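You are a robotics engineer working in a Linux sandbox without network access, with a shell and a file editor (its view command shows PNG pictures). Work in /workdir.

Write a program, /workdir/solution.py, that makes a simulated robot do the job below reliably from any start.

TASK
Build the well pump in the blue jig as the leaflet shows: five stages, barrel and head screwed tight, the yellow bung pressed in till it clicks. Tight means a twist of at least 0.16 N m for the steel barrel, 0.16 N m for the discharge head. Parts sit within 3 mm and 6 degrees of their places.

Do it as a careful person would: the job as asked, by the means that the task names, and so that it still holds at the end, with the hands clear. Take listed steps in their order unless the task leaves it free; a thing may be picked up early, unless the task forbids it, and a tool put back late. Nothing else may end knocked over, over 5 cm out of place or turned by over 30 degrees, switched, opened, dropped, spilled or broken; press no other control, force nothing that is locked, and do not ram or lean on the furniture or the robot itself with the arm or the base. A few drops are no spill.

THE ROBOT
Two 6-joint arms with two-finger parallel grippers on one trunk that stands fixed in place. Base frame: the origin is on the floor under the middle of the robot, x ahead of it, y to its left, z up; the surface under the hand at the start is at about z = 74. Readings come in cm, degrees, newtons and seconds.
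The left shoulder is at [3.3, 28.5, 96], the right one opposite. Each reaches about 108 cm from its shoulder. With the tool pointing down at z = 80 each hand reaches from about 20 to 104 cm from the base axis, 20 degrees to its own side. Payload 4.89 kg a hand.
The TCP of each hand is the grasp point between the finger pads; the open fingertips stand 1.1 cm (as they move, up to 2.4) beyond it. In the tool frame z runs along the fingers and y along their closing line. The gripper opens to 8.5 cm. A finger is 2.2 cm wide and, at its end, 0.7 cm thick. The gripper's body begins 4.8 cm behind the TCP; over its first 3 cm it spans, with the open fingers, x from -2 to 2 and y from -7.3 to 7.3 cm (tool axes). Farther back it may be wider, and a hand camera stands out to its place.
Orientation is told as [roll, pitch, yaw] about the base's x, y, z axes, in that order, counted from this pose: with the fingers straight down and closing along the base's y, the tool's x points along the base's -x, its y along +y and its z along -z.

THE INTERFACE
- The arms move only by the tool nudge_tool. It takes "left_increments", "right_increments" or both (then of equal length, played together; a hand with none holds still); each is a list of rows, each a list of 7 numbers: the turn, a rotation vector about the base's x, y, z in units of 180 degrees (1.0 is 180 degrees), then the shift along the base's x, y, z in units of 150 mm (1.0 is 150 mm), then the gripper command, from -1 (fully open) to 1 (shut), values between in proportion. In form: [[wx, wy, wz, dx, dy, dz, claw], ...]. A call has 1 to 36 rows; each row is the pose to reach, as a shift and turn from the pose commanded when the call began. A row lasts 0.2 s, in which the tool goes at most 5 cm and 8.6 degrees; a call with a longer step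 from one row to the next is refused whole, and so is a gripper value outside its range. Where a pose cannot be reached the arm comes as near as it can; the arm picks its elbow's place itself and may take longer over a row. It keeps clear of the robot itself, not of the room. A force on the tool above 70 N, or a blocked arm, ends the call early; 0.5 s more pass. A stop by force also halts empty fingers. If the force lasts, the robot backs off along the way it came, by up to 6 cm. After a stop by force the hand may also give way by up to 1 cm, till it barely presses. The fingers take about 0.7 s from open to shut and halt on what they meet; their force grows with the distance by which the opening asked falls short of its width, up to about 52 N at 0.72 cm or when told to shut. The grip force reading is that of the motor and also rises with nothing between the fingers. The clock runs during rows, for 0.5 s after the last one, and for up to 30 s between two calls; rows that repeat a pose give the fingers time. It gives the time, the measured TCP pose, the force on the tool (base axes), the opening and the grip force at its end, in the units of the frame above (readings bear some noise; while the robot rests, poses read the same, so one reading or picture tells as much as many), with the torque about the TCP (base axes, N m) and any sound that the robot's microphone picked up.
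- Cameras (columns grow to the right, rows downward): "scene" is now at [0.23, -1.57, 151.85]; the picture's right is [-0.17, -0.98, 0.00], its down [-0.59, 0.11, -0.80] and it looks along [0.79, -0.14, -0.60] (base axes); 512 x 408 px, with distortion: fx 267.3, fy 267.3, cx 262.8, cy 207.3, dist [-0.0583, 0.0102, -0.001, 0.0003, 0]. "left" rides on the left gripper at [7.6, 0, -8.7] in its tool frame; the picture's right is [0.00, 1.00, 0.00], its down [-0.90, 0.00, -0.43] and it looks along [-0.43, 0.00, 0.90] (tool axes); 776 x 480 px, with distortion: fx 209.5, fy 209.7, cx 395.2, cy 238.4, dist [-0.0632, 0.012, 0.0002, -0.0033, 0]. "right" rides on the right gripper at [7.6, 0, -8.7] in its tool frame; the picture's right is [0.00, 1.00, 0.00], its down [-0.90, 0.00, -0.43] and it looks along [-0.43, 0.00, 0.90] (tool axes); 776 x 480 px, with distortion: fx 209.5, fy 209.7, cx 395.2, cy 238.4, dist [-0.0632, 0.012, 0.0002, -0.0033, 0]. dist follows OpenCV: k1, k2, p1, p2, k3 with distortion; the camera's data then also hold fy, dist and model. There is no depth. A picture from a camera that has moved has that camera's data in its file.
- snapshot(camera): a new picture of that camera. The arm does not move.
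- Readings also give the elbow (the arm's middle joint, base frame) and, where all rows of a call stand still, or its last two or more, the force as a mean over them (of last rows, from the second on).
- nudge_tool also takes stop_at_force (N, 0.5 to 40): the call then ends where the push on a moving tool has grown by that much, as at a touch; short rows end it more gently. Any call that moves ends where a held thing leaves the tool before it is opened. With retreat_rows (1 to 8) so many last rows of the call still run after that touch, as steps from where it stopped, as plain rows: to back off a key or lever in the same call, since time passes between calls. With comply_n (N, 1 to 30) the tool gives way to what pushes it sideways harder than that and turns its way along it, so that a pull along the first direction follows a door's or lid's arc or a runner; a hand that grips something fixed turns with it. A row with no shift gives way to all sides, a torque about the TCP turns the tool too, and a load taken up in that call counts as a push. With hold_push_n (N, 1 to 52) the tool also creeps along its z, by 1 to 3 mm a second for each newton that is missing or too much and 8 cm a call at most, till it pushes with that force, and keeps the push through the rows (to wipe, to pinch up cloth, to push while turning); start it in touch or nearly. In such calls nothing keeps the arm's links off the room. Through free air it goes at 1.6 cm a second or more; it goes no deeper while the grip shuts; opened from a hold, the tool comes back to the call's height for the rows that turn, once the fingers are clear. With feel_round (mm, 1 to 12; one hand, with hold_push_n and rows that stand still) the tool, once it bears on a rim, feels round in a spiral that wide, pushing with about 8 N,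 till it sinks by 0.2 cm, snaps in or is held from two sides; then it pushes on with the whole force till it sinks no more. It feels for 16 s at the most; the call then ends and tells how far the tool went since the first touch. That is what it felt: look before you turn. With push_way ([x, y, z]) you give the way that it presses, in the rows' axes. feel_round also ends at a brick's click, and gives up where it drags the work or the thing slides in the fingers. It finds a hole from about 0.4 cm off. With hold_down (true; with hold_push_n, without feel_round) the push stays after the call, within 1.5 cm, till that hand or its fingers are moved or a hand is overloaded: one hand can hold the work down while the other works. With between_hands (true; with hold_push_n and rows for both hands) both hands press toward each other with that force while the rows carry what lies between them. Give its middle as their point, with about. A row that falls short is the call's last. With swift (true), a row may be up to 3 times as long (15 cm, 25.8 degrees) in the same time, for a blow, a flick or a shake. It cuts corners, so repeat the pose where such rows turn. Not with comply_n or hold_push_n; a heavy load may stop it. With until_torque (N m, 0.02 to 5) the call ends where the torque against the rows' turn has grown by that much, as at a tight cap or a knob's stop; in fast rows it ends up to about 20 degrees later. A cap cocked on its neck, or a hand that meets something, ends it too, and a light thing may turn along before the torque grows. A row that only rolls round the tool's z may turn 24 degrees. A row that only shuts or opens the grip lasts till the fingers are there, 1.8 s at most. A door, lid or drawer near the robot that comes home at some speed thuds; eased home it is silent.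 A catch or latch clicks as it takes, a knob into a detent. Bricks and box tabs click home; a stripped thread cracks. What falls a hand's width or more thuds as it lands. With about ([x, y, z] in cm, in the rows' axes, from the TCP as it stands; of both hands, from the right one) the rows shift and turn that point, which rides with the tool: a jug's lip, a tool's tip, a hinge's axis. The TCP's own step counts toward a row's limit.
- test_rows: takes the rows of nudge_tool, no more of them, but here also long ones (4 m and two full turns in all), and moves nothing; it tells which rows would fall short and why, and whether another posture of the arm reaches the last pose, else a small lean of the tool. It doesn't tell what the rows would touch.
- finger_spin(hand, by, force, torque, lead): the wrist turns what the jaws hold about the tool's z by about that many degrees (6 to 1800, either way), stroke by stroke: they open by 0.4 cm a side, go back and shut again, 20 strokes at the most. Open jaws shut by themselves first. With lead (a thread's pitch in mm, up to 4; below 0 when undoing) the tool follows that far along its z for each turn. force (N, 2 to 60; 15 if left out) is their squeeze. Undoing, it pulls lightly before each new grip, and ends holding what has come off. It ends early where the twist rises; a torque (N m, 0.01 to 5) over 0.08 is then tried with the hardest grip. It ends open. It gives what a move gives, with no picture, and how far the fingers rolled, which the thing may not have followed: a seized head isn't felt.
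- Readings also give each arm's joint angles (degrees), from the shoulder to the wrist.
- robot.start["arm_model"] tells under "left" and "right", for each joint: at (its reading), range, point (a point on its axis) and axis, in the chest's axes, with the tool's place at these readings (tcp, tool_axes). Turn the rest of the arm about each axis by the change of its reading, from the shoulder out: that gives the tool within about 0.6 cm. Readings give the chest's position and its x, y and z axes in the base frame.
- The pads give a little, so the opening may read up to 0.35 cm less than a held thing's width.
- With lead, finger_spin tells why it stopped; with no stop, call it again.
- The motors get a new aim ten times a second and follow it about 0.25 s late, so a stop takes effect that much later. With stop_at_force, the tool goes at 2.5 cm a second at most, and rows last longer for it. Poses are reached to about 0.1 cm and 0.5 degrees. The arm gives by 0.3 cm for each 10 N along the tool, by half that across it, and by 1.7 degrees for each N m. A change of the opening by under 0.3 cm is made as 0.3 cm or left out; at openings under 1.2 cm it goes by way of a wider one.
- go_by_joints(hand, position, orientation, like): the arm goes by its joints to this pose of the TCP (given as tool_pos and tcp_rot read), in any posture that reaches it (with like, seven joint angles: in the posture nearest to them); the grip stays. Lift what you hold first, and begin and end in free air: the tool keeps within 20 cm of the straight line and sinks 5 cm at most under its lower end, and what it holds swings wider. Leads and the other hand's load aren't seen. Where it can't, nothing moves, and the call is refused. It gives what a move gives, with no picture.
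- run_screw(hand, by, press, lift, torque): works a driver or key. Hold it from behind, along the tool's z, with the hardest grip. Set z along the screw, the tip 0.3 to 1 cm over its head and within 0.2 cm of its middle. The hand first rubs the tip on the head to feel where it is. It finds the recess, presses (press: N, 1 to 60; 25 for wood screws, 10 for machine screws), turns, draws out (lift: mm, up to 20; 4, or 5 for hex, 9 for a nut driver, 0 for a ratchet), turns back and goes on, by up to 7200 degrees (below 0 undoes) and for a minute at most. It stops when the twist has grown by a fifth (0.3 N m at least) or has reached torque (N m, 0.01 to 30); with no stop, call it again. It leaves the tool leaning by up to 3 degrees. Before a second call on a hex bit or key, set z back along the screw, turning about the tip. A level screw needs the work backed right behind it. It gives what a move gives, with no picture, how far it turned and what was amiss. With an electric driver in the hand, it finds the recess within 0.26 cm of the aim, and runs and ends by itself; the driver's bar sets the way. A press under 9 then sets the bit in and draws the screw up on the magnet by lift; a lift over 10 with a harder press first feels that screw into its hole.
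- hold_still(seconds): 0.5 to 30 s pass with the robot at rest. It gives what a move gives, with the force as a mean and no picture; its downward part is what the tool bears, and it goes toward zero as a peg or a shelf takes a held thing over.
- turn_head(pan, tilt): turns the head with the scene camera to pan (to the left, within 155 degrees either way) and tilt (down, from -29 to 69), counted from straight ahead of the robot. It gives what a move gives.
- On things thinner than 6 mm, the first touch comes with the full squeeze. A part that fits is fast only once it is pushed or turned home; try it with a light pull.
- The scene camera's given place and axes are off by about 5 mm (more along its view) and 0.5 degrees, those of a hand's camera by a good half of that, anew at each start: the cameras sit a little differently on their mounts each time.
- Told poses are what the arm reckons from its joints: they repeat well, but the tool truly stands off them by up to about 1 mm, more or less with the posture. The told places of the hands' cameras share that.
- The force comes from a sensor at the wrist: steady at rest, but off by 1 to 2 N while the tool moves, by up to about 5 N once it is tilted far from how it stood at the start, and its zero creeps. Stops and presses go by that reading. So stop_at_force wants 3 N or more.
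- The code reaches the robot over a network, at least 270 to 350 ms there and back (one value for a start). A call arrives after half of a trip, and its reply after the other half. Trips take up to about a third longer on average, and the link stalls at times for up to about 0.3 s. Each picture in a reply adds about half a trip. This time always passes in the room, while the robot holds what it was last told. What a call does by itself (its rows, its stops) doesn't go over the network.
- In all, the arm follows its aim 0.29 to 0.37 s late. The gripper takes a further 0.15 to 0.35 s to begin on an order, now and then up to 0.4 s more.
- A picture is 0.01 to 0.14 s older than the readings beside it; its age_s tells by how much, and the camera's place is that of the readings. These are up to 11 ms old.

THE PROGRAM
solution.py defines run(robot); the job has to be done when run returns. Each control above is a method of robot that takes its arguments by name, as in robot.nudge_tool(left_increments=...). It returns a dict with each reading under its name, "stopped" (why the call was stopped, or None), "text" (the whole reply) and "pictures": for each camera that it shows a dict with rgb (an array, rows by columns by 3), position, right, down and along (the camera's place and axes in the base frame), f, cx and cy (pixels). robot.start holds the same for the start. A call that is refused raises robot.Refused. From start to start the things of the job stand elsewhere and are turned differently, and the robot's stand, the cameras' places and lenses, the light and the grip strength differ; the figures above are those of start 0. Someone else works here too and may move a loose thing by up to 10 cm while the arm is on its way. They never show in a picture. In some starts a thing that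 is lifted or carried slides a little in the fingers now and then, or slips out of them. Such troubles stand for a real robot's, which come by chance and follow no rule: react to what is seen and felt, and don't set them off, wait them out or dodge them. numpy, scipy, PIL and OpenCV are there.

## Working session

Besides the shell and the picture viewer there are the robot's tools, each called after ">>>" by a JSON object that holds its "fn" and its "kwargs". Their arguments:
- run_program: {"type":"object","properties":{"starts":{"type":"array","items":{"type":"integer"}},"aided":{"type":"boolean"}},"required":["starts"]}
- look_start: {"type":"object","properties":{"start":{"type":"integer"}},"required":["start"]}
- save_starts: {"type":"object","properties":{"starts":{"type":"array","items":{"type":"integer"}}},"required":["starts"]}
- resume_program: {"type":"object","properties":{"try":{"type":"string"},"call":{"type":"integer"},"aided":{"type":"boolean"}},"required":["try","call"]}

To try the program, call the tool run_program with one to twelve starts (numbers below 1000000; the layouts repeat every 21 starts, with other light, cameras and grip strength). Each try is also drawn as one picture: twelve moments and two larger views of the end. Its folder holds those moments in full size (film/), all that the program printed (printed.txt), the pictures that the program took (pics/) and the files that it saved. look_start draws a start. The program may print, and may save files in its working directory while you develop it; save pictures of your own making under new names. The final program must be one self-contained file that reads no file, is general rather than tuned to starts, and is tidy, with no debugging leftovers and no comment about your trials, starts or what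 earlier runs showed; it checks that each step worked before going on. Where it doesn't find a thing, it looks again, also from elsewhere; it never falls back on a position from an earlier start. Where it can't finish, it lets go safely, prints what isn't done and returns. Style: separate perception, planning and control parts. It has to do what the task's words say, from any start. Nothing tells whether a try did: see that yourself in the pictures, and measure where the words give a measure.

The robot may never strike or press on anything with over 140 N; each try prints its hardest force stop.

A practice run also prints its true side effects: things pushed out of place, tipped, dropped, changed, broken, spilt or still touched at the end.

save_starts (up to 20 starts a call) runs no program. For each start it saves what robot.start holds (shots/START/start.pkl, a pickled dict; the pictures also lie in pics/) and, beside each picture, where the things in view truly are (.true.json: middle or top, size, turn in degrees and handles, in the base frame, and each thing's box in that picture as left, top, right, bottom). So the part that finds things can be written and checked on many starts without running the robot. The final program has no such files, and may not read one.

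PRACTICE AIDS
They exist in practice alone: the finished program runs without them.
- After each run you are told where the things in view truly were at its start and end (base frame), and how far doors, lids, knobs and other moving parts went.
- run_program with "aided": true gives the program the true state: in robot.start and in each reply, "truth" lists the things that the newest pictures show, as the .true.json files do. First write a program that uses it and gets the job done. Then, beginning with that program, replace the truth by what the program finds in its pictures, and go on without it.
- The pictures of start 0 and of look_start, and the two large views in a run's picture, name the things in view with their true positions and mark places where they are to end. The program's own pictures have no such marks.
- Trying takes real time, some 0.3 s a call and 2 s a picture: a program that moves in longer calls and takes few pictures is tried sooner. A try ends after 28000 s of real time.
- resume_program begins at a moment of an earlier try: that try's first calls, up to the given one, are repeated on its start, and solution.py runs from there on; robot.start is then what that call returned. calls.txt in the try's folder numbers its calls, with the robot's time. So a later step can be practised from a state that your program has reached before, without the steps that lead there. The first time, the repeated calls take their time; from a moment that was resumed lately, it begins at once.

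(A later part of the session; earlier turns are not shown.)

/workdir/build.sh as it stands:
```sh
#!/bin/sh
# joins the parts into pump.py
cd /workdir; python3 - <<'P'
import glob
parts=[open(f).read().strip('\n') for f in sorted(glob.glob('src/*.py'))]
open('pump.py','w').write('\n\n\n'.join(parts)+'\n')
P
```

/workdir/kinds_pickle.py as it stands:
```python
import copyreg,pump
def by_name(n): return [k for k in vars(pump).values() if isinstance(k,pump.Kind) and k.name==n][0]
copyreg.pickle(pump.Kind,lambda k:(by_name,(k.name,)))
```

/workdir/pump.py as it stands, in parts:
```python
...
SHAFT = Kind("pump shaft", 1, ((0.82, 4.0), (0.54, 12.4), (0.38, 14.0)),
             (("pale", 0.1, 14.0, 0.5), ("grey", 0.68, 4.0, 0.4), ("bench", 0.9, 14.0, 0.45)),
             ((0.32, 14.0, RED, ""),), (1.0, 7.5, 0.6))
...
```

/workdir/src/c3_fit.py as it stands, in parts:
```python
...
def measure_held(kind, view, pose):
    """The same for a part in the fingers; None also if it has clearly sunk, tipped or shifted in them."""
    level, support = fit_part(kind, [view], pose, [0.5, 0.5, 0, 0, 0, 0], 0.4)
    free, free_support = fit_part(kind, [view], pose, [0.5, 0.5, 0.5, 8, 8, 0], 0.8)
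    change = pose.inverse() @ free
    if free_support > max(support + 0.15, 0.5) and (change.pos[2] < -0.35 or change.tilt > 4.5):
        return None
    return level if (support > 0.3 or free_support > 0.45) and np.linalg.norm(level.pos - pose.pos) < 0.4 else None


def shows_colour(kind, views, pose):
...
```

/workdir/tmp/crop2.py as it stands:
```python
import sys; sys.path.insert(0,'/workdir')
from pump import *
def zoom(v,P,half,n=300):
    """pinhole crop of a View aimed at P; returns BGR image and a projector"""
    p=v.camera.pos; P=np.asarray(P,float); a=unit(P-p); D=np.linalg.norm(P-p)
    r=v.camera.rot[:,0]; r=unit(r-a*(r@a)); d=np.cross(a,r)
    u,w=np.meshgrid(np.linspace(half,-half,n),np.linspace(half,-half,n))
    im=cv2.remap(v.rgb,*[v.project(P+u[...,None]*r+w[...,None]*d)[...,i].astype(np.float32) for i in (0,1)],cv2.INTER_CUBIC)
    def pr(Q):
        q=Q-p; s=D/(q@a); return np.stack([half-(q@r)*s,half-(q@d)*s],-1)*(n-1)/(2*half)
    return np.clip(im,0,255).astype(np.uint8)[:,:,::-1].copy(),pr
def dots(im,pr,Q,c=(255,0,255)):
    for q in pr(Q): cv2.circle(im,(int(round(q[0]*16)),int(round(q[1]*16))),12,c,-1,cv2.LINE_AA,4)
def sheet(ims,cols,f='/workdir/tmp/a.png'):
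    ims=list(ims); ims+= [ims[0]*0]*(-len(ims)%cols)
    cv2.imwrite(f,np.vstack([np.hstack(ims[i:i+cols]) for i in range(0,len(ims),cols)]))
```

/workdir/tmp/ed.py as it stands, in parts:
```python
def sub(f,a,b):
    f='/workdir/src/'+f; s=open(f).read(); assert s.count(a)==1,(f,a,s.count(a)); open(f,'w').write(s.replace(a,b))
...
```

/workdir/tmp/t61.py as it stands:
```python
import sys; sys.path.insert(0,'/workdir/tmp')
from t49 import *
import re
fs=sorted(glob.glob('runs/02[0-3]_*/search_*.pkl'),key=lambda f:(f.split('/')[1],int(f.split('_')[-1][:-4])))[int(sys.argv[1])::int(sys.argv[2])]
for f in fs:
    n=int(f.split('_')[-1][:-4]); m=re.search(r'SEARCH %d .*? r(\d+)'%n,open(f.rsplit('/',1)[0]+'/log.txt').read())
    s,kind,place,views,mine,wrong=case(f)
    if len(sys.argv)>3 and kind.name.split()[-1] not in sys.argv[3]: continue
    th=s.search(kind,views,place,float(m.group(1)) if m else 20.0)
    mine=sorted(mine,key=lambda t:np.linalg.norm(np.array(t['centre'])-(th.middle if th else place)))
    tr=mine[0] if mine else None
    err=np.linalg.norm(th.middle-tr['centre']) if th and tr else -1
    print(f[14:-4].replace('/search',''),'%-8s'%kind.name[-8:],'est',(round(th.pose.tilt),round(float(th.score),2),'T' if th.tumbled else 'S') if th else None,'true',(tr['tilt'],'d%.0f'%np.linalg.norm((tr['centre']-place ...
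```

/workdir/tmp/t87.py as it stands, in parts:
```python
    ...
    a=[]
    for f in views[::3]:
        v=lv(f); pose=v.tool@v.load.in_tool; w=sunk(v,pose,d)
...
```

```bash
cd /workdir && cat src/b_shapes*.py | sed -n 1,220p
```

```text
# ======================================================================================
# Shapes of the gripper and of the work
# ======================================================================================

BENCH = 74.0
PAD_HALF_WIDTH = 1.1


def tip_length(gap):
    """How far the fingertips stand beyond the TCP at this opening."""
    return float(np.interp(gap, [0, 1.5, 3.3, 4.4, 5.5, 6.0, 7.0, 8.5], [2.36, 2.38, 2.27, 2.14, 1.95, 1.84, 1.54, 1.03]))


def slab(half_width, section):
    """Corners of a solid that has this (y, z) section and reaches half_width to either side in x."""
    return np.array([[side * half_width, y, z] for side in (-1, 1) for y, z in section])


def gripper_solids(gap):
    """Convex solids, by their corners in tool axes, that cover the fingers and the palm."""
    pad, tip = gap / 2, tip_length(gap)
    solids = [slab(2.0, [(-2.4, -4.8), (2.4, -4.8), (4.2, -7.5), (4.2, -9.0), (-4.2, -9.0), (-4.2, -7.5)])]
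    for mirror in ([1, 1, 1], [1, -1, 1]):
        solids.append(slab(PAD_HALF_WIDTH, [(pad, tip), (pad + 0.75, tip), (pad + 1.4, tip - 3.9), (pad, tip - 3.9)]) * mirror)
        solids.append(slab(1.95, [(pad + 0.2, tip - 3.9), (pad + 2.9, tip - 3.9), (7.3, -9.0), (0.5, -8.0)]) * mirror)
    return solids


def pads(gap):
    return gripper_solids(gap)[1::2]


def block(low, high):
    return np.array([[x, y, z] for x in (low[0], high[0]) for y in (low[1], high[1]) for z in (low[2], high[2])])


WRIST_SOLIDS = [np.vstack([block((6.6, -1.5, -11.8), (10.0, 1.5, -8.4)), block((3.0, -1.5, -14.0), (5.0, 1.5, -11.5))]),
                block((-5.5, -3.0, -13.0), (0.0, 3.0, -9.0)),
                np.vstack([heading(np.arange(0, 360, 45.0)) * 4.3 + UP * z for z in (-10.3, -17.0)])]


def hand_points(gap):
    """Points all over the hand, in tool axes."""
    return np.vstack([np.linspace(a, b, 9) for solid in gripper_solids(gap) + WRIST_SOLIDS
                      for a, b in itertools.combinations(solid, 2)])


def rectangle(half_x, half_y, height):
    return np.array([[half_x, half_y, height], [-half_x, half_y, height],
                     [-half_x, -half_y, height], [half_x, -half_y, height]])


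def cylinder_points(radius, height):
    ring = heading(np.linspace(0, 360, int(8 + 8 * radius), endpoint=False)) * radius
    walls = [ring + UP * z for z in np.linspace(0, height, int(height / 1.2) + 2)]
    return np.vstack(walls + [ring[::2] / 2 + UP * height])


RED, GREEN, BLUE, GREY = np.eye(4)
JIG_PLATE, JIG_FLOOR, JIG_POCKET, JIG_WALL = (5.13, 6.15), 0.8, 2.93, 1.0
POCKET_FLOOR, POCKET_DEPTH = BENCH + 1.0, 1.0
FOOT_HALF, FOOT_HEIGHT = 2.83, 1.0
HEAD_HALF = 2.25
BRONZE = ("brass", "grey", "black")


@dataclass(frozen=True, eq=False)
class Kind:
    """A round part, standing upright; heights count from its foot.

    profile: (radius, height of its top) of the cylinders that it is stacked from; bore: the radius of a wide hole.
    cues: rings (colour class, radius, height, least share) by which it is found.
    edges: circles (radius, height, colour mix that falls outward, side) by which it is measured;
    a side of "far" or "near" keeps only the arc that is on the silhouette.
    grip: the fingers' opening on it, the height of the pads' lowest corners and how far these stay behind its axis.
    flats: the angle between the faces that the pads lie on, or zero where they take a round wall.
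    lean: how far the fingers lean from upright when they hold it. colours: the colour classes that it shows.
    """
    name: str
    count: int
    profile: tuple
    cues: tuple = ()
    edges: tuple = ()
    grip: tuple = (0.0, 0.0, 0.0)
    bore: float = 0.0
    flats: float = 0.0
    lean: float = 35.0
    colours: tuple = ("grey", "black")

    @cached_property
    def radius(self):
        return max(radius for radius, _ in self.profile)

    @property
    def height(self):
        return self.profile[-1][1]

    @property
    def grip_width(self):
        return self.grip[0]

    @property
    def is_long(self):
        return self.height > 10.0

    @property
    def is_flat(self):
        return self.height < self.radius

    @cached_property
    def rims(self):
        """Points on the lower and the upper rim of each cylinder."""
        ring, feet = heading(np.arange(0, 360, 18.0)), (0.0, *(top for _, top in self.profile))
        return np.array([np.vstack([ring * radius + UP * foot, ring * radius + UP * top])
                         for (radius, top), foot in zip(self.profile, feet)])

    @cached_property
    def flip(self):
        """The part turned end for end, in its own axes."""
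        return Pose(UP * self.height, turn([1, 0, 0], 180))

    @cached_property
    def rests(self):
        """The tilts at which it can lie by itself: on a side of its section's hull, with its bulk over that side."""
        section = self.rims[:, [0, 10, 20, 30]][..., [0, 2]]
        bulk = np.average(section.mean(1), 0, np.ptp(section[..., 0], axis=1) ** 2 * np.ptp(section[..., 1], axis=1))
        corners = section.reshape(-1, 2)[ConvexHull(section.reshape(-1, 2)).vertices]
        return sorted({round(math.degrees(math.acos(unit(b - a)[0]))) for a, b in zip(corners, np.roll(corners, -1, 0))
                       if min((bulk - a) @ unit(b - a), (b - bulk) @ unit(b - a)) > 0.04 * self.height + 0.1})

    def resting(self, rot, place):
        """The pose with these axes in which it touches the bench's level, with its middle over the place."""
        foot = (place - rot[:, 2] * self.height / 2) * LEVEL
        return Pose(foot + UP * (BENCH - (self.rims @ rot[2]).min()), rot)


HOUSING = Kind("suction housing", 1, ((3.9, 0.2), (3.0, 1.0), (2.76, 5.0), (2.3, 5.2)),
               (("grey", 1.9, 5.2, 0.8), ("thing", 2.5, 5.0, 0.8), ("thing", 2.4, 1.0, 0.8), ("bench", 5.0, 2.0, 0.5)),
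               ((2.76, 5.0, RED, ""), (1.11, 5.2, -RED, "")), (5.5, 2.2, 0.6))
BAND = Kind("strainer band", 1, ((3.0, 2.0),),
            (("thing", 2.9, 2.0, 0.55), ("bench", 1.7, 1.2, 0.7), ("bench", 3.9, 1.2, 0.6)),
            ((3.0, 2.0, RED, ""), (2.77, 2.0, -RED, "")), (6.0, 0.25, 0.5), bore=2.77)
IMPELLER = Kind("impeller", 5, ((2.2, 0.85), (0.8, 1.6)),
                (("pale", 1.7, 0.85, 0.85), ("bench", 3.0, 0.6, 0.6), ("shade", 0.2, 1.6, 0.4)),
                ((2.21, 0.85, RED, ""), (1.18, 0.85, -RED, ""), (0.8, 1.6, RED, "")),
                (4.4, 0.12, 0.22), colours=("grey",))
DIFFUSER = Kind("diffuser", 5, ((2.75, 1.7), (2.45, 1.95)),
                (("black", 2.3, 1.8, 0.8), ("black", 1.5, 1.7, 0.8), ("bench", 3.7, 1.0, 0.6)),
                ((2.75, 1.7, RED - GREEN, "far"), (2.75, 0.0, RED - GREEN, "near"), (0.9, 1.25, 2 * GREEN - RED, "")),
                (5.5, 0.2, 0.4), colours=("black",))
BUSH = Kind("bronze bush", 1, ((0.75, 1.4),),
            (("warm", 0.58, 1.4, 0.7), ("shade", 0.1, 1.4, 0.4), ("bench", 1.6, 0.8, 0.75)),
            ((0.72, 1.4, RED, ""), (0.43, 1.4, -RED, "")), (1.5, 0.3, 0.35), colours=BRONZE)
SEAT = Kind("valve seat", 1, ((2.75, 1.2), (1.05, 2.0)),
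            (("blue", 2.2, 1.2, 0.85), ("bench", 3.6, 0.7, 0.6)),
            ((2.74, 1.2, BLUE - RED, "far"), (2.72, 1.2, BLUE, "near"), (1.67, 1.2, -BLUE, ""), (0.77, 2.0, -BLUE, "")),
            (5.5, 0.15, 0.35), colours=("blue",))
POPPET = Kind("valve poppet", 1, ((2.0, 0.4), (1.35, 1.9)),
              (("red", 1.6, 0.5, 0.85), ("red", 0.6, 1.9, 0.85), ("bench", 2.9, 0.6, 0.6)),
              ((2.0, 0.4, RED - GREEN, "far"), (2.0, 0.0, RED - GREEN, "near"), (1.25, 1.9, RED, "")),
              (2.7, 0.65, 0.4), colours=("red", "black"))
SPRING = Kind("valve spring", 1, ((1.65, 1.7),),
              (("thing", 1.57, 0.9, 0.45), ("bench", 0.6, 0.9, 0.7), ("bench", 2.6, 0.9, 0.7)),
              ((1.62, 1.55, GREY, "far"), (1.62, 0.2, GREY, "near"), (1.46, 1.55, -GREY, "near"), (1.46, 0.2, -GREY, "far")),
              (3.3, 0.15, 0.35), bore=1.48)
HEAD = Kind("discharge head", 1, ((2.75, 1.1), (3.0, 2.15), (2.35, 4.3)),
            (("warm", 1.8, 4.3, 0.8), ("brass", 2.7, 2.2, 0.5), ("shade", 0.8, 4.3, 0.7), ("bench", 4.2, 2.0, 0.5)),
            ((1.38, 4.3, -RED, ""), (3.0, 2.15, RED - GREEN, "far")), (4.5, 2.75, 0.55), flats=45.0, colours=BRONZE)
BUNG = Kind("yellow bung", 1, ((1.38, 0.55), (1.85, 0.78), (1.0, 2.0)),
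            (("brass", 1.4, 0.8, 0.85), ("brass", 0.4, 2.0, 0.85), ("bench", 2.7, 0.8, 0.6)),
            ((1.82, 0.76, RED - BLUE, "far"), (1.82, 0.76, RED, "near"), (0.94, 2.0, RED + GREEN + BLUE, "")),
            (2.0, 0.9, 0.35), colours=("brass",))
SHAFT = Kind("pump shaft", 1, ((0.82, 4.0), (0.54, 12.4), (0.38, 14.0)),
             (("pale", 0.1, 14.0, 0.5), ("grey", 0.68, 4.0, 0.4), ("bench", 0.9, 14.0, 0.45)),
             ((0.32, 14.0, RED, ""),), (1.0, 7.5, 0.6))
BARREL = Kind("steel barrel", 1, ((3.0, 12.2),),
              (("grey", 2.9, 12.2, 0.3), ("shade", 2.0, 12.2, 0.9), ("bench", 3.7, 12.2, 0.5)),
              ((3.0, 12.2, RED, ""), (2.8, 12.2, -RED, "")), (6.0, 8.7, 0.55), bore=2.8, lean=42.0)
STAND = Kind("shaft stand", 1, ((3.3, 3.0),),
             (("pale", 1.7, 3.0, 0.7), ("pale", 2.2, 3.0, 0.7), ("bench", 4.3, 2.0, 0.5)), colours=BRONZE)
JIG = Kind("jig", 1, ((8.0, 1.8),), (("blue", 4.7, 0.8, 0.85), ("blue", 2.0, 0.8, 0.85), ("bench", 8.6, 0.5, 0.45)))
LOOSE_KINDS = (SEAT, POPPET, BUNG, DIFFUSER, IMPELLER, HEAD, HOUSING, STAND, SHAFT, BARREL, BAND, SPRING, BUSH)
REVERSIBLE = (BARREL, BAND, BUSH, SPRING)
MIRRORING = (HOUSING, SHAFT, BARREL, BAND, BUSH)
SHAFT_IN_STAND = 0.4


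@dataclass(eq=False)
class Thing:
    """A thing on the bench; the pose is that of its foot, with z along its axis.

    either_way: its ends look alike, and nothing is known yet of which is its foot.
    tumbled: it has fallen anyhow, and is known by its silhouette alone.
    """
    kind: Kind
    pose: Pose
    score: float = 1.0
    either_way: bool = False
    tumbled: bool = False

    @property
    def middle(self):
        return self.pose.apply(UP * self.kind.height / 2)

    @property
    def standing(self):
        return self.pose.tilt < 1.0 and not self.tumbled

    @property
    def top(self):
        return self.solid()[:, 2].max()

    def surface(self):
        return self.pose.apply(cylinder_points(self.kind.radius, self.kind.height))

    def solid(self):
        ring = heading(np.arange(0, 360, 30.0)) * self.kind.radius * 1.03
        return self.pose.apply(np.vstack([ring, ring + UP * self.kind.height]))

    def distance(self, other):
```

```bash
cd /workdir && python3 - <<'P'
import sys; sys.path.insert(0,'tmp')
from ed import *
sub('src/c3_fit.py','''        return None
    return level if (support > 0.3''','''        return None
    if kind is SHAFT and (support < 0.7 or change.pos[2] < -0.42):  # only its small top tells how low it hangs
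        return None
    return level if (support > 0.3''')
P
./build.sh; cd tmp && time python3 t87.py; cd ..; grep -n "SEARCH\|PUT\|INJECTED\|HELD" runs/023_start108/log.txt | grep -i "shaft" | head -20
```

```text
84
0 flagged 0.00 [[1.0, 1.0, 1.0], [1.0, 1.0, 1.0], [-0.18, -0.07, 0.05]]
0.4 flagged 0.00 [[0.89, 1.0, 1.0], [0.96, 1.0, 1.0], [-0.48, -0.37, -0.28]]
0.8 flagged 0.32 [[0.59, 0.94, 1.0], [1.0, 1.0, 1.0], [-0.75, -0.64, -0.56]]
1.2 flagged 0.71 [[0.52, 0.7, 1.0], [0.96, 1.0, 1.0], [-0.96, -0.86, -0.79]]
1.8 flagged 0.29 [[0.04, 0.37, 0.56], [0.33, 0.41, 1.0], [-1.13, -0.03, 0.05]]
2.5 flagged 0.11 [[0.22, 0.33, 0.44], [0.26, 0.37, 0.56], [-0.35, -0.15, 0.19]]
3.5 flagged 0.50 [[0.22, 0.31, 0.48], [0.19, 0.37, 0.48], [-0.41, 0.03, 0.38]]
-0.9 [0.52, 0.52] False
-0.6 [0.44, 0.52] False
-0.3 [0.37, 0.52] False
-0.0 [0.0, 0.0] True
0.3 [0.37, 0.7] True
0.6 [0.26, 0.3] True
0.9 [0.26, 0.26] True
170:INJECTED pump shaft [82.29  9.24 81.24] tilt 0
180:SEARCH 235 pump shaft r20 0s [('pump shaft', [82.7, 9.6, 81.0], 0, -50, 0.52, 'S')] gone [] [([82.7, 9.6, 81.0], -137.0, 0, 74.0)]
187:SEARCH 244 pump shaft r9 1s [] gone [] [([82.7, 9.6, 81.0], -137.0, 0, 74.0)]Traceback (most recent call last):
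  File "<stdin>", line 3, in <module>
  File "/workdir/tmp/ed.py", line 2, in sub
    f='/workdir/src/'+f; s=open(f).read(); assert s.count(a)==1,(f,a,s.count(a)); open(f,'w').write(s.replace(a,b))
                           ~~~~^^^
FileNotFoundError: [Errno 2] No such file or directory: '/workdir/src/src/c3_fit.py'

real	0m29.938s
user	0m28.473s
sys	0m0.897s
```

```bash
cd /workdir && cat tmp/ed.py tmp/views.py tmp/pics.py; ls runs/032_start126/pics | tail -40; grep -h "SEARCH.*pump shaft" runs/02*/log.txt | cut -c1-250 | head -60
```

```text
def sub(f,a,b):
    f='/workdir/src/'+f; s=open(f).read(); assert s.count(a)==1,(f,a,s.count(a)); open(f,'w').write(s.replace(a,b))
def between(f,a,z,b):
    f='/workdir/src/'+f; s=open(f).read(); assert s.count(a)==1,(f,a,s.count(a)); i=s.index(a); j=s.index(z,i+len(a)) if z else len(s); open(f,'w').write(s[:i]+b+s[j:])
import sys,pickle,glob; sys.path.insert(0,'/workdir'); sys.path.insert(0,'/workdir/tmp')
from crop2 import *
import kinds_pickle
np.set_printoptions(precision=3,suppress=True,linewidth=200)
def lv(f):
    d=pickle.load(open(f,'rb')); v=View.__new__(View); v.__dict__.update(d); v.rgb=cv2.imdecode(d["rgb"],1); v.clear=v._clear_of_gripper(); return v
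def V(run,n): return lv(glob.glob('/workdir/runs/%s*/v%04d.pkl'%(run,n))[0])
def allv(run,tag=''):
    for f in sorted(glob.glob('/workdir/runs/%s*/v*.pkl'%run)):
        if tag in pickle.load(open(f,'rb'))['tag']: v=lv(f); v.file=f; yield v
def _old(s,k):
    if k=='missed': s.missed=[]; return s.missed
    if k=='mat':
        rims=cv2.findContours((s.room_map>0.8).astype(np.uint8),cv2.RETR_EXTERNAL,cv2.CHAIN_APPROX_NONE)[0]
        c=max(rims,key=cv2.contourArea)[:,0,::-1]; s.mat=np.c_[c*0.3+s.LOW,np.full(len(c),74.)]; return s.mat
    raise AttributeError(k)
Scene.__getattr__=_old
import sys,json,os; sys.path.insert(0,'/workdir/tmp')
from views import *
def piclist(run): return sorted((f for f in glob.glob('/workdir/runs/%s/pics/*.png'%run) if not os.path.basename(f).startswith('000')),key=lambda f:int(os.path.basename(f).split('_')[0]))
def pv(f,gap=8.5,mount=np.zeros(6)):
    d=json.load(open(f[:-4]+'.json')); d['rgb']=cv2.imread(f)[:,:,::-1]
    u,_,w=np.linalg.svd(np.column_stack([d['right'],d['down'],d['along']]))
    v=View(d,Pose(np.array(d['position']),u@w)@View.MOUNT.inverse(),gap,mount); v.hand='left' if 'left' in f else 'right'; v.n=int(os.path.basename(f).split('_')[0]); return v
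def rebuild(run):
    c='/workdir/tmp/scene_%s.pkl'%run
    if os.path.exists(c): return pickle.load(open(c,'rb'))
    fs=piclist(run); views=[]; mounts={}; jigs={}
    for k,h in enumerate(('left','right')):
        vs=[pv(f) for f in fs[13*k:13*k+13]]; views+=vs[:6]
        mounts[h],jigs[h]=calibrate(vs[6:],Workcell.find_jig(views))
        for v in vs[:6]: v.set_mount(mounts[h])
    start=pickle.load(open('/workdir/shots/%s/start.pkl'%run.split('start')[1],'rb'))
    r=(Scene(views,jigs['left']),mounts,{h:Kinematics(start,h) for h in mounts}); pickle.dump(r,open(c,'wb')); return r
223_left.json
223_left.png
225_left.json
225_left.png
226_scene.json
226_scene.png
228_left.json
228_left.png
229_scene.json
229_scene.png
231_left.json
231_left.png
232_scene.json
232_scene.png
234_left.json
234_left.png
235_scene.json
235_scene.png
237_left.json
237_left.png
238_scene.json
238_scene.png
241_left.json
241_left.png
242_scene.json
242_scene.png
SEARCH 193 pump shaft 2s [('pump shaft', array([117.69,  -3.13,  87.9 ]), 124, -81, np.float64(0.76), True)] [([71.5, -1.5, 74.8], 23.0, 93, 73.1)]
SEARCH 501 pump shaft 2s [('pump shaft', array([60.52, -7.44, 84.  ]), 174, 39, np.float64(0.69), True)] [([45.9, 9.7, 0.8], 33.0, 93, -0.9)]
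SEARCH 522 pump shaft 1s [('pump shaft', array([52.12, -3.23, 88.5 ]), 173, -62, np.float64(0.56), True)] [([45.9, 9.7, 0.8], 33.0, 93, -0.9)]
SEARCH 542 pump shaft 1s [('pump shaft', array([58.52, -1.63, 76.81]), 111, -10, np.float64(0.48), True)] [([45.9, 9.7, 0.8], 33.0, 93, -0.9)]
SEARCH 391 pump shaft 1s [] [([84.5, 4.9, 82.0], -128.0, 0, 75.0)]
SEARCH 846 pump shaft 2s [('pump shaft', array([ 58.89, -26.77,  85.87]), 122, -155, np.float64(0.76), True)] [([77.1, 1.6, 75.5], -52.0, 99, 73.0)]
SEARCH 866 pump shaft 1s [('pump shaft', array([ 72.49, -21.87,  80.84]), 34, -142, np.float64(0.42), True)] [([77.1, 1.6, 75.5], -52.0, 99, 73.0)]
SEARCH 886 pump shaft 2s [('pump shaft', array([53.48, -9.41, 87.68]), 126, -157, np.float64(0.76), True)] [([77.1, 1.6, 75.5], -52.0, 99, 73.0)]
SEARCH 906 pump shaft 1s [('pump shaft', array([76.01,  0.89, 76.92]), 93, -151, np.float64(0.67), True)] [([77.1, 1.6, 75.5], -52.0, 99, 73.0)]
SEARCH 926 pump shaft 1s [('pump shaft', array([78.67,  2.21, 74.96]), 91, -153, np.float64(0.5), True)] [([77.1, 1.6, 75.5], -52.0, 99, 73.0)]
SEARCH 368 pump shaft 2s [('pump shaft', array([80.48, 12.45, 80.93]), 19, -170, np.float64(0.53), True)] [([76.7, 11.5, 74.8], -72.0, 93, 73.0)]
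SEARCH 387 pump shaft 3s [('bronze bush', array([86.97, 30.12, 74.7 ]), 0, 30, 0.22, False), ('pump shaft', array([53.35, -8.3 , 83.38]), 83, -44, np.float64(0.75), True)] [([76.7, 11.5, 74.8], -72.0, 93, 73.0)]
SEARCH 407 pump shaft 2s [('pump shaft', array([76.91, 11.51, 74.92]), 92, -165, np.float64(0.68), True)] [([76.7, 11.5, 74.8], -72.0, 93, 73.0)]
SEARCH 205 pump shaft 1s [('pump shaft', array([116.58,  25.01,  83.86]), 155, -104, np.float64(0.68), True)] [([94.5, 30.0, 81.4], -90.0, 0, 74.4)]
SEARCH 598 pump shaft 1s [('pump shaft', array([73.99, -3.27, 74.88]), 92, 106, np.float64(0.58), True)] [([87.3, 11.2, 75.3], 165.0, 88, 73.6)]
SEARCH 617 pump shaft 2s [('pump shaft', array([ 53.76, -34.8 ,  83.14]), 101, -70, np.float64(0.88), True)] [([87.3, 11.2, 75.3], 165.0, 88, 73.6)]
SEARCH 637 pump shaft 0s [] [([87.3, 11.2, 75.3], 165.0, 88, 73.6)]
SEARCH 692 pump shaft 1s [('pump shaft', array([105.2 ,   0.36,  78.25]), 124, 25, np.float64(0.65), True)] [([87.3, 11.2, 75.3], 165.0, 88, 73.6)]
SEARCH 269 pump shaft 2s [('pump shaft', array([118.32,  -9.62,  85.7 ]), 117, -90, np.float64(0.73), True)] [([83.2, -1.1, 81.0], -137.0, 0, 74.0)]
SEARCH 294 pump shaft 1s [('pump shaft', array([71.76, -1.35, 75.82]), 83, -62, np.float64(0.59), True)] [([82.2, 9.2, 81.0], -132.0, 0, 74.0)]
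SEARCH 314 pump shaft 1s [('pump shaft', array([71.41, -1.48, 74.86]), 93, -67, np.float64(0.56), True)] [([82.2, 9.2, 81.0], -132.0, 0, 74.0)]
SEARCH 655 pump shaft 1s [('pump shaft', array([76.74, 16.21, 75.  ]), 90, 153, np.float64(0.57), True)] [([94.5, 30.0, 81.4], -90.0, 0, 74.4)]
SEARCH 704 pump shaft 1s [('pump shaft', array([79.15, 25.33, 74.94]), 91, 70, np.float64(0.43), True)] [([94.5, 30.0, 81.4], -90.0, 0, 74.4)]
SEARCH 342 pump shaft 1s [('pump shaft', array([81.6 , 11.54, 76.04]), 104, -102, np.float64(0.53), True)] [([82.2, 9.3, 86.3], -128.0, 0, 79.3)]
SEARCH 360 pump shaft 1s [('pump shaft', array([75.71,  9.73, 74.85]), 93, -112, np.float64(0.49), True)] [([75.7, 9.7, 74.8], 159.0, 93, 73.2)]
SEARCH 653 pump shaft 2s [('pump shaft', array([114.78,  29.48,  85.99]), 116, 113, np.float64(0.79), True)] [([49.9, 20.1, 0.8], 143.0, 93, -1.0)]
SEARCH 180 pump shaft r20 1s [] gone [] [([94.5, 15.0, 81.4], -93.0, 0, 74.4)]
SEARCH 234 pump shaft r20 1s [('pump shaft', [116.0, 55.1, 74.7], 92, -177, 0.36, 'T')] gone [] [([94.5, 15.0, 81.4], -93.0, 0, 74.4)]
SEARCH 243 pump shaft r9 1s [] gone [] [([94.5, 15.0, 81.4], -93.0, 0, 74.4)]
SEARCH 253 pump shaft r20 1s [('pump shaft', [115.7, 55.0, 74.7], 92, -3, 0.33, 'T')] gone [] [([94.5, 15.0, 81.4], -93.0, 0, 74.4)]
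SEARCH 262 pump shaft r9 1s [] gone [] [([94.5, 15.0, 81.4], -93.0, 0, 74.4)]
SEARCH 272 pump shaft r20 1s [] gone [] [([94.5, 15.0, 81.4], -93.0, 0, 74.4)]
SEARCH 283 pump shaft r20 1s [] gone [] [([94.5, 15.0, 81.4], -93.0, 0, 74.4)]
SEARCH 194 pump shaft r20 1s [] gone [] [([82.5, 14.3, 81.0], -113.0, 0, 74.0)]
SEARCH 247 pump shaft r20 1s [('pump shaft', [109.7, -60.0, 74.7], 92, 178, 0.53, 'T')] gone [] [([82.5, 14.3, 81.0], -113.0, 0, 74.0)]
SEARCH 256 pump shaft r9 1s [('pump shaft', [111.8, -60.2, 74.7], 92, 178, 0.37, 'T')] gone [] [([82.5, 14.3, 81.0], -113.0, 0, 74.0)]
SEARCH 276 pump shaft r20 1s [('pump shaft', [109.8, -60.1, 74.7], 92, 178, 0.53, 'T')] gone [] [([82.5, 14.3, 81.0], -113.0, 0, 74.0)]
SEARCH 287 pump shaft r9 1s [('pump shaft', [113.1, -60.2, 74.7], 92, 2, 0.36, 'T')] gone [] [([82.5, 14.3, 81.0], -113.0, 0, 74.0)]
SEARCH 234 pump shaft r20 2s [('impeller', [85.3, 9.9, 74.8], 0, 114, 0.95, 'S'), ('pump shaft', [80.9, 22.6, 74.7], 92, -156, 0.43, 'T')] gone ['impeller'] [([80.9, 22.5, 74.8], 106.0, 93, 73.1)]
SEARCH 248 pump shaft r9 1s [('pump shaft', [81.0, 22.4, 74.7], 92, -156, 0.54, 'T')] gone [] [([80.9, 22.5, 74.8], 106.0, 93, 73.1)]
SEARCH 275 pump shaft r20 2s [] gone [] [([81.8, 20.1, 81.0], -80.0, 0, 74.0)]
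SEARCH 329 pump shaft r20 1s [('pump shaft', [113.8, 64.9, 74.7], 92, -179, 0.41, 'T')] gone [] [([81.8, 20.1, 81.0], -80.0, 0, 74.0)]
SEARCH 338 pump shaft r9 1s [('pump shaft', [113.9, 65.0, 74.7], 92, -179, 0.33, 'T')] gone [] [([81.8, 20.1, 81.0], -80.0, 0, 74.0)]
SEARCH 276 pump shaft r20 0s [('pump shaft', [74.1, 46.0, 81.0], 0, 99, 0.74, 'S')] gone [] [([74.0, 46.0, 81.0], -96.0, 0, 74.0)]
SEARCH 285 pump shaft r9 0s [('pump shaft', [74.0, 46.0, 81.0], 0, -60, 0.77, 'S')] gone [] [([74.0, 46.0, 81.0], -96.0, 0, 74.0)]
SEARCH 275 pump shaft r20 0s [('pump shaft', [72.1, 44.1, 81.0], 0, -125, 0.58, 'S')] gone [] [([72.1, 44.1, 81.0], -98.0, 0, 74.0)]
SEARCH 284 pump shaft r9 0s [('pump shaft', [72.1, 44.1, 81.0], 0, -137, 0.74, 'S')] gone [] [([72.1, 44.1, 81.0], -98.0, 0, 74.0)]
SEARCH 274 pump shaft r20 0s [('pump shaft', [82.0, 15.9, 81.0], 0, 69, 0.72, 'S')] gone [] [([82.0, 15.9, 81.0], -119.0, 0, 74.0)]
SEARCH 283 pump shaft r9 0s [('pump shaft', [82.0, 15.9, 81.0], 0, -63, 0.74, 'S')] gone [] [([82.0, 15.9, 81.0], -119.0, 0, 74.0)]
SEARCH 192 pump shaft r20 1s [('impeller', [73.5, 14.3, 74.8], 0, -151, 0.93, 'S'), ('pump shaft', [76.2, 14.0, 74.7], 92, -111, 0.56, 'T')] gone ['impeller'] [([76.2, 13.8, 74.8], 159.0, 93, 73.4)]
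SEARCH 206 pump shaft r9 1s [('pump shaft', [76.1, 13.7, 74.7], 92, -112, 0.7, 'T')] gone [] [([76.2, 13.8, 74.8], 159.0, 93, 73.4)]
SEARCH 231 pump shaft r20 1s [('pump shaft', [84.1, 18.4, 74.7], 92, -57, 0.71, 'T')] gone [] [([84.2, 18.2, 74.8], -147.0, 93, 73.4)]
SEARCH 242 pump shaft r9 1s [('pump shaft', [84.1, 18.2, 74.7], 92, -57, 0.7, 'T')] gone [] [([84.2, 18.2, 74.8], -147.0, 93, 73.4)]
SEARCH 267 pump shaft r20 0s [('pump shaft', [83.9, 18.3, 81.0], 0, -53, 0.57, 'S')] gone [] [([83.9, 18.2, 81.0], -150.0, 0, 74.0)]
SEARCH 277 pump shaft r9 0s [('pump shaft', [83.9, 18.3, 81.0], 0, -125, 0.74, 'S')] gone [] [([83.9, 18.2, 81.0], -150.0, 0, 74.0)]
SEARCH 235 pump shaft r20 0s [('pump shaft', [82.7, 9.6, 81.0], 0, -50, 0.52, 'S')] gone [] [([82.7, 9.6, 81.0], -137.0, 0, 74.0)]
SEARCH 244 pump shaft r9 1s [] gone [] [([82.7, 9.6, 81.0], -137.0, 0, 74.0)]
```

```bash
cd /workdir && python3 - <<'P'
import sys; sys.path.insert(0,'tmp')
from ed import *
sub('c3_fit.py','''        return None
    return level if (support > 0.3''','''        return None
    if kind is SHAFT and (support < 0.7 or change.pos[2] < -0.42):  # only its small top tells how low it hangs
        return None
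    return level if (support > 0.3''')
P
./build.sh; cd tmp && sed -i 's/for f in views\[::3\]:/for f in (views if d==0 else views[::3]):/' t87.py && time python3 t87.py
```

```text
84
0 flagged 0.00 [[1.0, 1.0, 1.0], [1.0, 1.0, 1.0], [-0.18, -0.07, 0.05]]
0.4 flagged 0.14 [[0.89, 1.0, 1.0], [0.96, 1.0, 1.0], [-0.48, -0.37, -0.28]]
0.8 flagged 1.00 [[0.59, 0.94, 1.0], [1.0, 1.0, 1.0], [-0.75, -0.64, -0.56]]
1.2 flagged 1.00 [[0.52, 0.7, 1.0], [0.96, 1.0, 1.0], [-0.96, -0.86, -0.79]]
1.8 flagged 1.00 [[0.04, 0.37, 0.56], [0.33, 0.41, 1.0], [-1.13, -0.03, 0.05]]
2.5 flagged 1.00 [[0.22, 0.33, 0.44], [0.26, 0.37, 0.56], [-0.35, -0.15, 0.19]]
3.5 flagged 1.00 [[0.22, 0.31, 0.48], [0.19, 0.37, 0.48], [-0.41, 0.03, 0.38]]
-0.9 [0.52, 0.52] True
-0.6 [0.44, 0.52] True
-0.3 [0.37, 0.52] True
-0.0 [0.0, 0.0] True
0.3 [0.37, 0.7] True
0.6 [0.26, 0.3] True
0.9 [0.26, 0.26] True
real	0m34.758s
user	0m34.863s
sys	0m0.286s
```

```bash
cd /workdir && cat src/c2_detect*.py; sed -n 165,200p runs/023_start108/log.txt | cut -c1-220
```

```text
def ramp(value, low, high):
    return np.clip((value - low) / (high - low), 0, 1)


def colour_classes(view):
    """Maps, from 0 to 1, of how each pixel's colour compares with that of the bench's green mat."""
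    logs = np.log(cv2.GaussianBlur(view.rgb.astype(np.float32), (0, 0), 0.6) + 8)
    tone = np.stack([logs[..., 0] - logs[..., 1], logs[..., 2] - logs[..., 1], logs[..., 1]], -1)
    greenish = (tone[..., 0] < -0.2) & (tone[..., 1] < -0.04) & (tone[..., 2] > 4.0) & (view.clear > 0)
    if greenish.sum() > 500:
        tone -= np.median(tone[greenish], 0)
    red, blue, light = tone[..., 0], tone[..., 1], tone[..., 2]
    thing = ramp(np.hypot(red - 0.03, blue), 0.11, 0.25)
    warm = ramp(red, 0.15, 0.28) * ramp(red, 0.9, 0.75)
    neutral = warm * ramp(red - blue, 0.55, 0.4)
    return {"thing": thing, "bench": 1 - thing, "warm": warm * ramp(light, -0.75, -0.5),
            "grey": neutral * ramp(light, -0.6, -0.4), "pale": neutral * ramp(light, -0.15, 0.1),
            "black": warm * ramp(light, -0.35, -0.55), "shade": ramp(light, 0.1, -0.3),
            "blue": ramp(blue - red, 0.2, 0.45), "red": ramp(red, 0.65, 0.85),
            "brass": warm * ramp(red - blue, 0.35, 0.6)}


class BenchMap:
    """A grid over part of the bench on which things are looked for, in one or more views."""
    CELL = 0.3

    def __init__(self, views, low, high):
        xs, ys = (np.arange(a, b, self.CELL, dtype=np.float32) for a, b in zip(low, high))
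        x, y = np.meshgrid(xs, ys, indexing="ij")
        self.cells = np.stack([x, y, np.full_like(x, BENCH)], -1)
        self.views = views
        self.classes = [{name: (255 * level).astype(np.uint8) for name, level in colour_classes(view).items()}
                        for view in views]
        self.pixels = {}

    def layer(self, index, name, height):
        """A colour class, as it looks on the level plane at that height; zero where it is hidden."""
        view = self.views[index]
        if (index, height) not in self.pixels:
            self.pixels[index, height] = view.project(self.cells + UP * height).astype(np.float32)
        shown, clear = (cv2.remap(image, self.pixels[index, height], None, cv2.INTER_LINEAR)
                        for image in (self.classes[index][name], view.clear))
        return shown * clear / 255, clear

    def kernel(self, points):
        half = math.ceil(np.abs(points).max() / self.CELL) + 1
        spots = points / self.CELL + half
        kernel = np.histogram2d(*spots.T, bins=2 * half + 1, range=[[-0.5, 2 * half + 0.5]] * 2)[0]
        return (kernel / kernel.sum()).astype(np.float32)

    def score(self, cues):
        """How well each cell fits cues (colour class, points round it, height, least share), over all views."""
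        total, weights = 0.0, 1e-3
        kernels = [self.kernel(points) for _, points, _, _ in cues]
        for index, view in enumerate(self.views):
            fit, weight = 1.0, unit(view.camera.pos - self.cells)[..., 2] ** 6
            for (name, _, height, least), kernel in zip(cues, kernels):
                shown, clear = (cv2.filter2D(m, -1, kernel) for m in self.layer(index, name, height))
                share = shown / np.maximum(clear, 1e-3)
                fit = fit * ramp(share, 0.4 * least, least) * (0.85 + 0.15 * share)
                weight = weight * ramp(clear, 0.5, 0.9)
            total, weights = total + fit * weight, weights + weight
        return total / np.maximum(weights, 0.05)

    def candidates(self, kind, floor=0.3):
        """Places where a thing of this kind may be, best first."""
        self.pixels = {}
        ring = heading(np.arange(0, 360, 3.0))[:, :2]
        score = self.score([(name, ring * radius, height, least) for name, radius, height, least in kind.cues])
        found = [Thing(kind, upright(self.cells[cell]), value) for cell, value in self.peaks(score, kind.radius, floor)]
        return sorted(found + (self._lying_barrels(floor) if kind is BARREL else []), key=lambda thing: -thing.score)

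    def peaks(self, score, radius, floor):
        """(cell, score) of the cells that are the best within the radius, best first."""
        score = cv2.GaussianBlur(score, (0, 0), 0.7)
        cells = np.argwhere((score > floor) & (score == ndimage.maximum_filter(score, int(2 * radius / self.CELL))))
        return sorted(((tuple(cell), float(score[tuple(cell)])) for cell in cells), key=lambda peak: -peak[1])

    def furniture(self):
        """Cells where no view shows the mat, and that join up with the map's border."""
        mat = np.max([self.layer(index, "bench", 0.0)[0] for index in range(len(self.views))], 0)
        covered = ndimage.grey_closing((mat < 0.5).astype(np.uint8), (7, 7), mode="nearest")
        labels = ndimage.label(ndimage.grey_opening(covered, (7, 12), mode="nearest"))[0]
        return np.isin(labels, np.r_[labels[0], labels[-1], labels[:, 0], labels[:, -1]]) & (labels > 0)

    def _lying_barrels(self, floor):
        def patch(lengths, widths, angle):
            u, v = np.meshgrid(lengths, widths)
            return (u.reshape(-1, 1) * heading(angle) + v.reshape(-1, 1) * heading(angle + 90))[:, :2]

        half, radius, angles = BARREL.height / 2, BARREL.radius, np.arange(0, 180, 10.0)
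        length, width = np.arange(-half + 0.3, half, 0.2), np.arange(-1.2, 1.3, 0.2)
        scores = np.array([self.score([("warm", patch(length, width, angle), 2 * radius - 0.2, 0.95),
                                       ("bench", patch(length, [-radius - 1.0, radius + 1.0], angle), radius, 0.85),
                                       ("bench", patch([-half - 2.0, half + 2.0], width, angle), radius, 0.3)])
                           for angle in angles])
        best = angles[np.argmax(scores, 0)]
        return [Thing(BARREL, on_side(self.cells[cell] + UP * radius, best[cell], BARREL.height), score, either_way=True)
                for cell, score in self.peaks(scores.max(0), radius, floor)]
219 t399 l grip/move/follow2 n6 part [94.44 24.93 78.41] az -31 off [-0.03 -0.03  0.01] F [-0.8 -1.5 -2.3] T [ 0.15 -0.1   0.13] gap 1.01 61.3 
221 LOOK l fetch/take/grip/check_hold F [-0.8 -1.1 -2.5] T [ 0.09 -0.12  0.1 ] gap 1.01
222 t404 l travel/go/follow2 n12 part [82.27  9.24 78.21] az -68 off [0.03 0.   0.01] F [ 0.  -0.1 -2.1] T [0.   0.01 0.01] gap 1.01 61.7 
223 t406 l travel/go/follow2/let_slip n3 tcp [81.85 10.21 91.36] az -68 off [ 0.05 -0.01  0.06] F [-0.4 -0.3 -1.3] T [-0.08 -0.07  0.02] gap 1.73 0.0 
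224 t407 l travel/go/follow2/let_slip n1 tcp [81.85 10.22 91.34] az -68 off [0.05 0.   0.04] F [-0.3 -0.2 -1.1] T [-0.07 -0.07  0.01] gap 0.0 48.1 
INJECTED pump shaft [82.29  9.24 81.24] tilt 0
225 t409 l do2/do/let_go/set_gap n1 tcp [81.85 10.22 91.34] az -68 off [0.05 0.   0.04] F [-0.5 -0.1 -1.3] T [-0.09 -0.08  0.01] gap 3.47 0.1 
STATE trace2_225 225
226 t411 l travel/go/follow2 n2 tcp [81.83 10.22 97.22] az -68 off [ 0.03  0.   -0.02] F [-0.4 -0.6 -1. ] T [-0.01 -0.07  0.03] gap 3.47 0.1 
227 t412 l travel/go/follow2 n4 tcp [77.15 14.04 97.29] az -43 off [-0.01  0.02  0.05] F [-0.6 -1.1 -0.5] T [ 0.1  -0.08  0.08] gap 3.47 0.1 
229 LOOK l trace2/trace/overlook/look_from F [-0.3 -1.1 -0.7] T [ 0.1  -0.07  0.07] gap 3.47
230 t416 l travel/go/follow2 n5 tcp [80.86 16.05 97.24] az -78 off [ 0.03 -0.03  0.  ] F [-0.8 -0.7 -1. ] T [ 0.   -0.11  0.07] gap 3.47 0.0 
232 LOOK l trace2/trace/overlook/look_from F [-1.  -0.7 -1.1] T [-0.01 -0.13  0.08] gap 3.47
233 t420 l travel/go/follow2 n5 tcp [84.98 15.68 97.24] az -113 off [-0.04  0.03  0.  ] F [ 0.6  0.7 -0.1] T [-0.09  0.06 -0.02] gap 3.47 0.1 
235 LOOK l trace2/trace/overlook/look_from F [ 0.8  0.6 -0.2] T [-0.08  0.07 -0.04] gap 3.47
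SEARCH 235 pump shaft r20 0s [('pump shaft', [82.7, 9.6, 81.0], 0, -50, 0.52, 'S')] gone [] [([82.7, 9.6, 81.0], -137.0, 0, 74.0)]
236 t424 l travel/go/follow2 n2 tcp [85.01 18.6  92.55] az -128 off [-0.   -0.06  0.05] F [1.1 1.5 0.1] T [-0.17  0.11  0.01] gap 3.47 0.1 
238 LOOK l trace2/trace/locate/look_from F [1.5 1.7 0.2] T [-0.19  0.14  0.  ] gap 3.47
239 t428 l travel/go/follow2 n6 tcp [81.52 19.61 92.55] az -83 off [0.05 0.05 0.05] F [ 0.8  0.  -0.9] T [-0.07  0.09 -0.06] gap 3.47 0.1 
241 LOOK l trace2/trace/locate/look_from F [ 0.8 -0.2 -0.9] T [-0.06  0.08 -0.05] gap 3.47
242 t433 l travel/go/follow2 n7 tcp [74.84 15.91 92.5 ] az -39 off [-0.09 -0.   -0.  ] F [-0.2 -1.7 -1.1] T [ 0.13 -0.06  0.1 ] gap 3.47 0.0 
244 LOOK l trace2/trace/locate/look_from F [-0.2 -1.7 -1.1] T [ 0.13 -0.06  0.09] gap 3.47
SEARCH 244 pump shaft r9 1s [] gone [] [([82.7, 9.6, 81.0], -137.0, 0, 74.0)]
TRACE 2 244 False
245 t441 l travel/go/follow2 n19 tcp [72.09 44.01 96.95] az -90 off [ 0.09  0.01 -0.05] F [ 0.  -0.5  0.1] T [ 0.05 -0.01  0.01] gap 8.51 0.0 
247 LOOK l do/fetch/take/search_bench F [ 0.3 -0.1  0.1] T [0.   0.04 0.  ] gap 8.51
248 t445 l travel/go/follow2 n8 tcp [72.   15.98 96.97] az 135 off [ 0.   -0.02 -0.03] F [-0.4  0.2 -0.2] T [-0.05 -0.03  0.03] gap 8.51 0.1 
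250 LOOK l do/fetch/take/search_bench F [-0.5 -0.2  0.4] T [ 0.   -0.05  0.03] gap 8.51
251 t449 l travel/go/follow2 n4 tcp [83.98 15.99 96.94] az 0 off [-0.02 -0.01 -0.06] F [-0.5  0.  -0.4] T [-0.03 -0.08  0.01] gap 8.51 0.0 
253 LOOK l do/fetch/take/search_bench F [-0.8  0.  -0.2] T [-0.03 -0.1   0.01] gap 8.51
254 t454 l travel/go/follow2 n8 tcp [86.04 43.99 97.05] az 0 off [ 0.04 -0.01  0.05] F [-0.3 -0.6  0.2] T [ 0.08 -0.03  0.04] gap 8.51 0.0 
256 LOOK l do/fetch/take/search_bench F [-0.7 -0.6  0. ] T [ 0.05 -0.09  0.03] gap 8.51
257 t459 l travel/go/follow2 n11 tcp [77.94 44.05 99.02] az -100 off [-0.06  0.05  0.02] F [ 0.9 -0.4  0. ] T [ 0.05  0.13 -0.02] gap 8.51 0.1 
259 LOOK l do/fetch/take/search_bench F [ 0.9 -0.2  0.3] T [ 0.03  0.12 -0.02] gap 8.51
260 t464 l travel/go/follow2 n12 tcp [93.98 45.97 96.92] az -20 off [-0.02 -0.03 -0.08] F [-0.9 -1.7 -0.1] T [ 0.15 -0.1   0.15] gap 8.51 0.1 
262 LOOK l do/fetch/take/search_bench F [-0.8 -1.3 -0.2] T [ 0.11 -0.09  0.11] gap 8.51
```

```bash
cd /workdir && ls runs/02*/search_*.pkl | wc -l && (python3 tmp/t61.py 0 2 shaft > tmp/r0.txt 2>&1 & python3 tmp/t61.py 1 2 shaft > tmp/r1.txt 2>&1; wait); sort tmp/r0.txt tmp/r1.txt
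```

```text
424
107_192 mp shaft est (92, 0.56, 'T') true (93, 'd9') err 0.2
107_206 mp shaft est (92, 0.7, 'T') true (93, 'd0') err 0.1
107_231 mp shaft est (92, 0.71, 'T') true (93, 'd0') err 0.2
107_242 mp shaft est (92, 0.7, 'T') true (93, 'd0') err 0.1
107_267 mp shaft est (0, 0.57, 'S') true (0, 'd0') err 0.0
107_277 mp shaft est (0, 0.74, 'S') true (0, 'd0') err 0.1
108_235 mp shaft est (0, 0.52, 'S') true (0, 'd1') err 0.1
108_244 mp shaft est None true (0, 'd0') err -1.0
42_193 mp shaft est (92, 0.7, 'T') true (93, 'd13') err 0.2
43_501 mp shaft est (92, 0.39, 'T') true (93, 'd36') err 77.7
43_522 mp shaft est (92, 0.42, 'T') true (93, 'd23') err 82.2
43_542 mp shaft est (92, 0.44, 'T') true (93, 'd14') err 78.3
44_391 mp shaft est (0, 0.51, 'T') true (0, 'd1') err 1.0
44_846 mp shaft est None true (99, 'd44') err -1.0
44_866 mp shaft est (35, 0.49, 'T') true (99, 'd34') err 7.8
44_886 mp shaft est None true (99, 'd24') err -1.0
44_906 mp shaft est (9, 0.37, 'T') true (99, 'd26') err 7.9
44_926 mp shaft est (92, 0.73, 'T') true (99, 'd1') err 0.8
45_368 mp shaft est (92, 0.64, 'T') true (93, 'd6') err 0.1
45_387 mp shaft est (92, 0.64, 'T') true (93, 'd4') err 0.1
45_407 mp shaft est (93, 0.69, 'T') true (93, 'd31') err 2.9
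46_205 mp shaft est (0, 0.45, 'S') true (0, 'd16') err 9.0
47_598 mp shaft est (0, 0.48, 'S') true (88, 'd5') err 10.7
47_617 mp shaft est (92, 0.56, 'T') true (88, 'd20') err 16.0
47_637 mp shaft est (31, 0.4, 'T') true (88, 'd57') err 31.7
47_692 mp shaft est (92, 0.75, 'T') true (88, 'd9') err 0.6
48_269 mp shaft est (0, 0.75, 'S') true (0, 'd5') err 0.1
49_294 mp shaft est (0, 0.61, 'S') true (0, 'd0') err 0.0
49_314 mp shaft est None true (0, 'd15') err -1.0
50_655 mp shaft est (0, 0.53, 'S') true (0, 'd21') err 17.6
50_704 mp shaft est (92, 0.45, 'T') true (0, 'd24') err 17.4
51_342 mp shaft est (0, 0.54, 'S') true (0, 'd0') err 25.2
51_360 mp shaft est (92, 0.63, 'T') true (93, 'd6') err 0.2
51_653 mp shaft est (0, 0.68, 'S') true (93, 'd38') err 87.6
69_180 mp shaft est (0, 1.0, 'S') true (0, 'd0') err 0.0
69_234 mp shaft est (92, 0.37, 'T') true (0, 'd45') err 45.7
69_243 mp shaft est None true (0, 'd45') err -1.0
69_253 mp shaft est (92, 0.34, 'T') true (0, 'd43') err 45.8
69_262 mp shaft est (92, 0.3, 'T') true (0, 'd45') err 45.9
69_272 mp shaft est (0, 0.5, 'S') true (0, 'd36') err 0.1
69_283 mp shaft est None true (0, 'd53') err -1.0
71_194 mp shaft est (0, 0.66, 'S') true (0, 'd1') err 0.0
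71_247 mp shaft est (92, 0.54, 'T') true (0, 'd79') err 79.4
71_256 mp shaft est (92, 0.38, 'T') true (0, 'd79') err 80.3
71_276 mp shaft est (92, 0.53, 'T') true (0, 'd80') err 79.5
71_287 mp shaft est (92, 0.36, 'T') true (0, 'd79') err 80.8
72_234 mp shaft est (92, 0.53, 'T') true (93, 'd10') err 0.2
72_248 mp shaft est (92, 0.68, 'T') true (93, 'd0') err 0.1
72_275 mp shaft est (0, 0.74, 'S') true (0, 'd0') err 0.1
72_329 mp shaft est (92, 0.42, 'T') true (0, 'd55') err 55.3
72_338 mp shaft est (92, 0.36, 'T') true (0, 'd55') err 55.4
84_276 mp shaft est (0, 0.74, 'S') true (0, 'd0') err 0.1
84_285 mp shaft est (0, 0.77, 'S') true (0, 'd0') err 0.1
86_275 mp shaft est (0, 0.58, 'S') true (0, 'd0') err 0.0
86_284 mp shaft est (0, 0.74, 'S') true (0, 'd0') err 0.0
90_274 mp shaft est (0, 0.72, 'S') true (0, 'd0') err 0.0
90_283 mp shaft est (0, 0.74, 'S') true (0, 'd0') err 0.0
```

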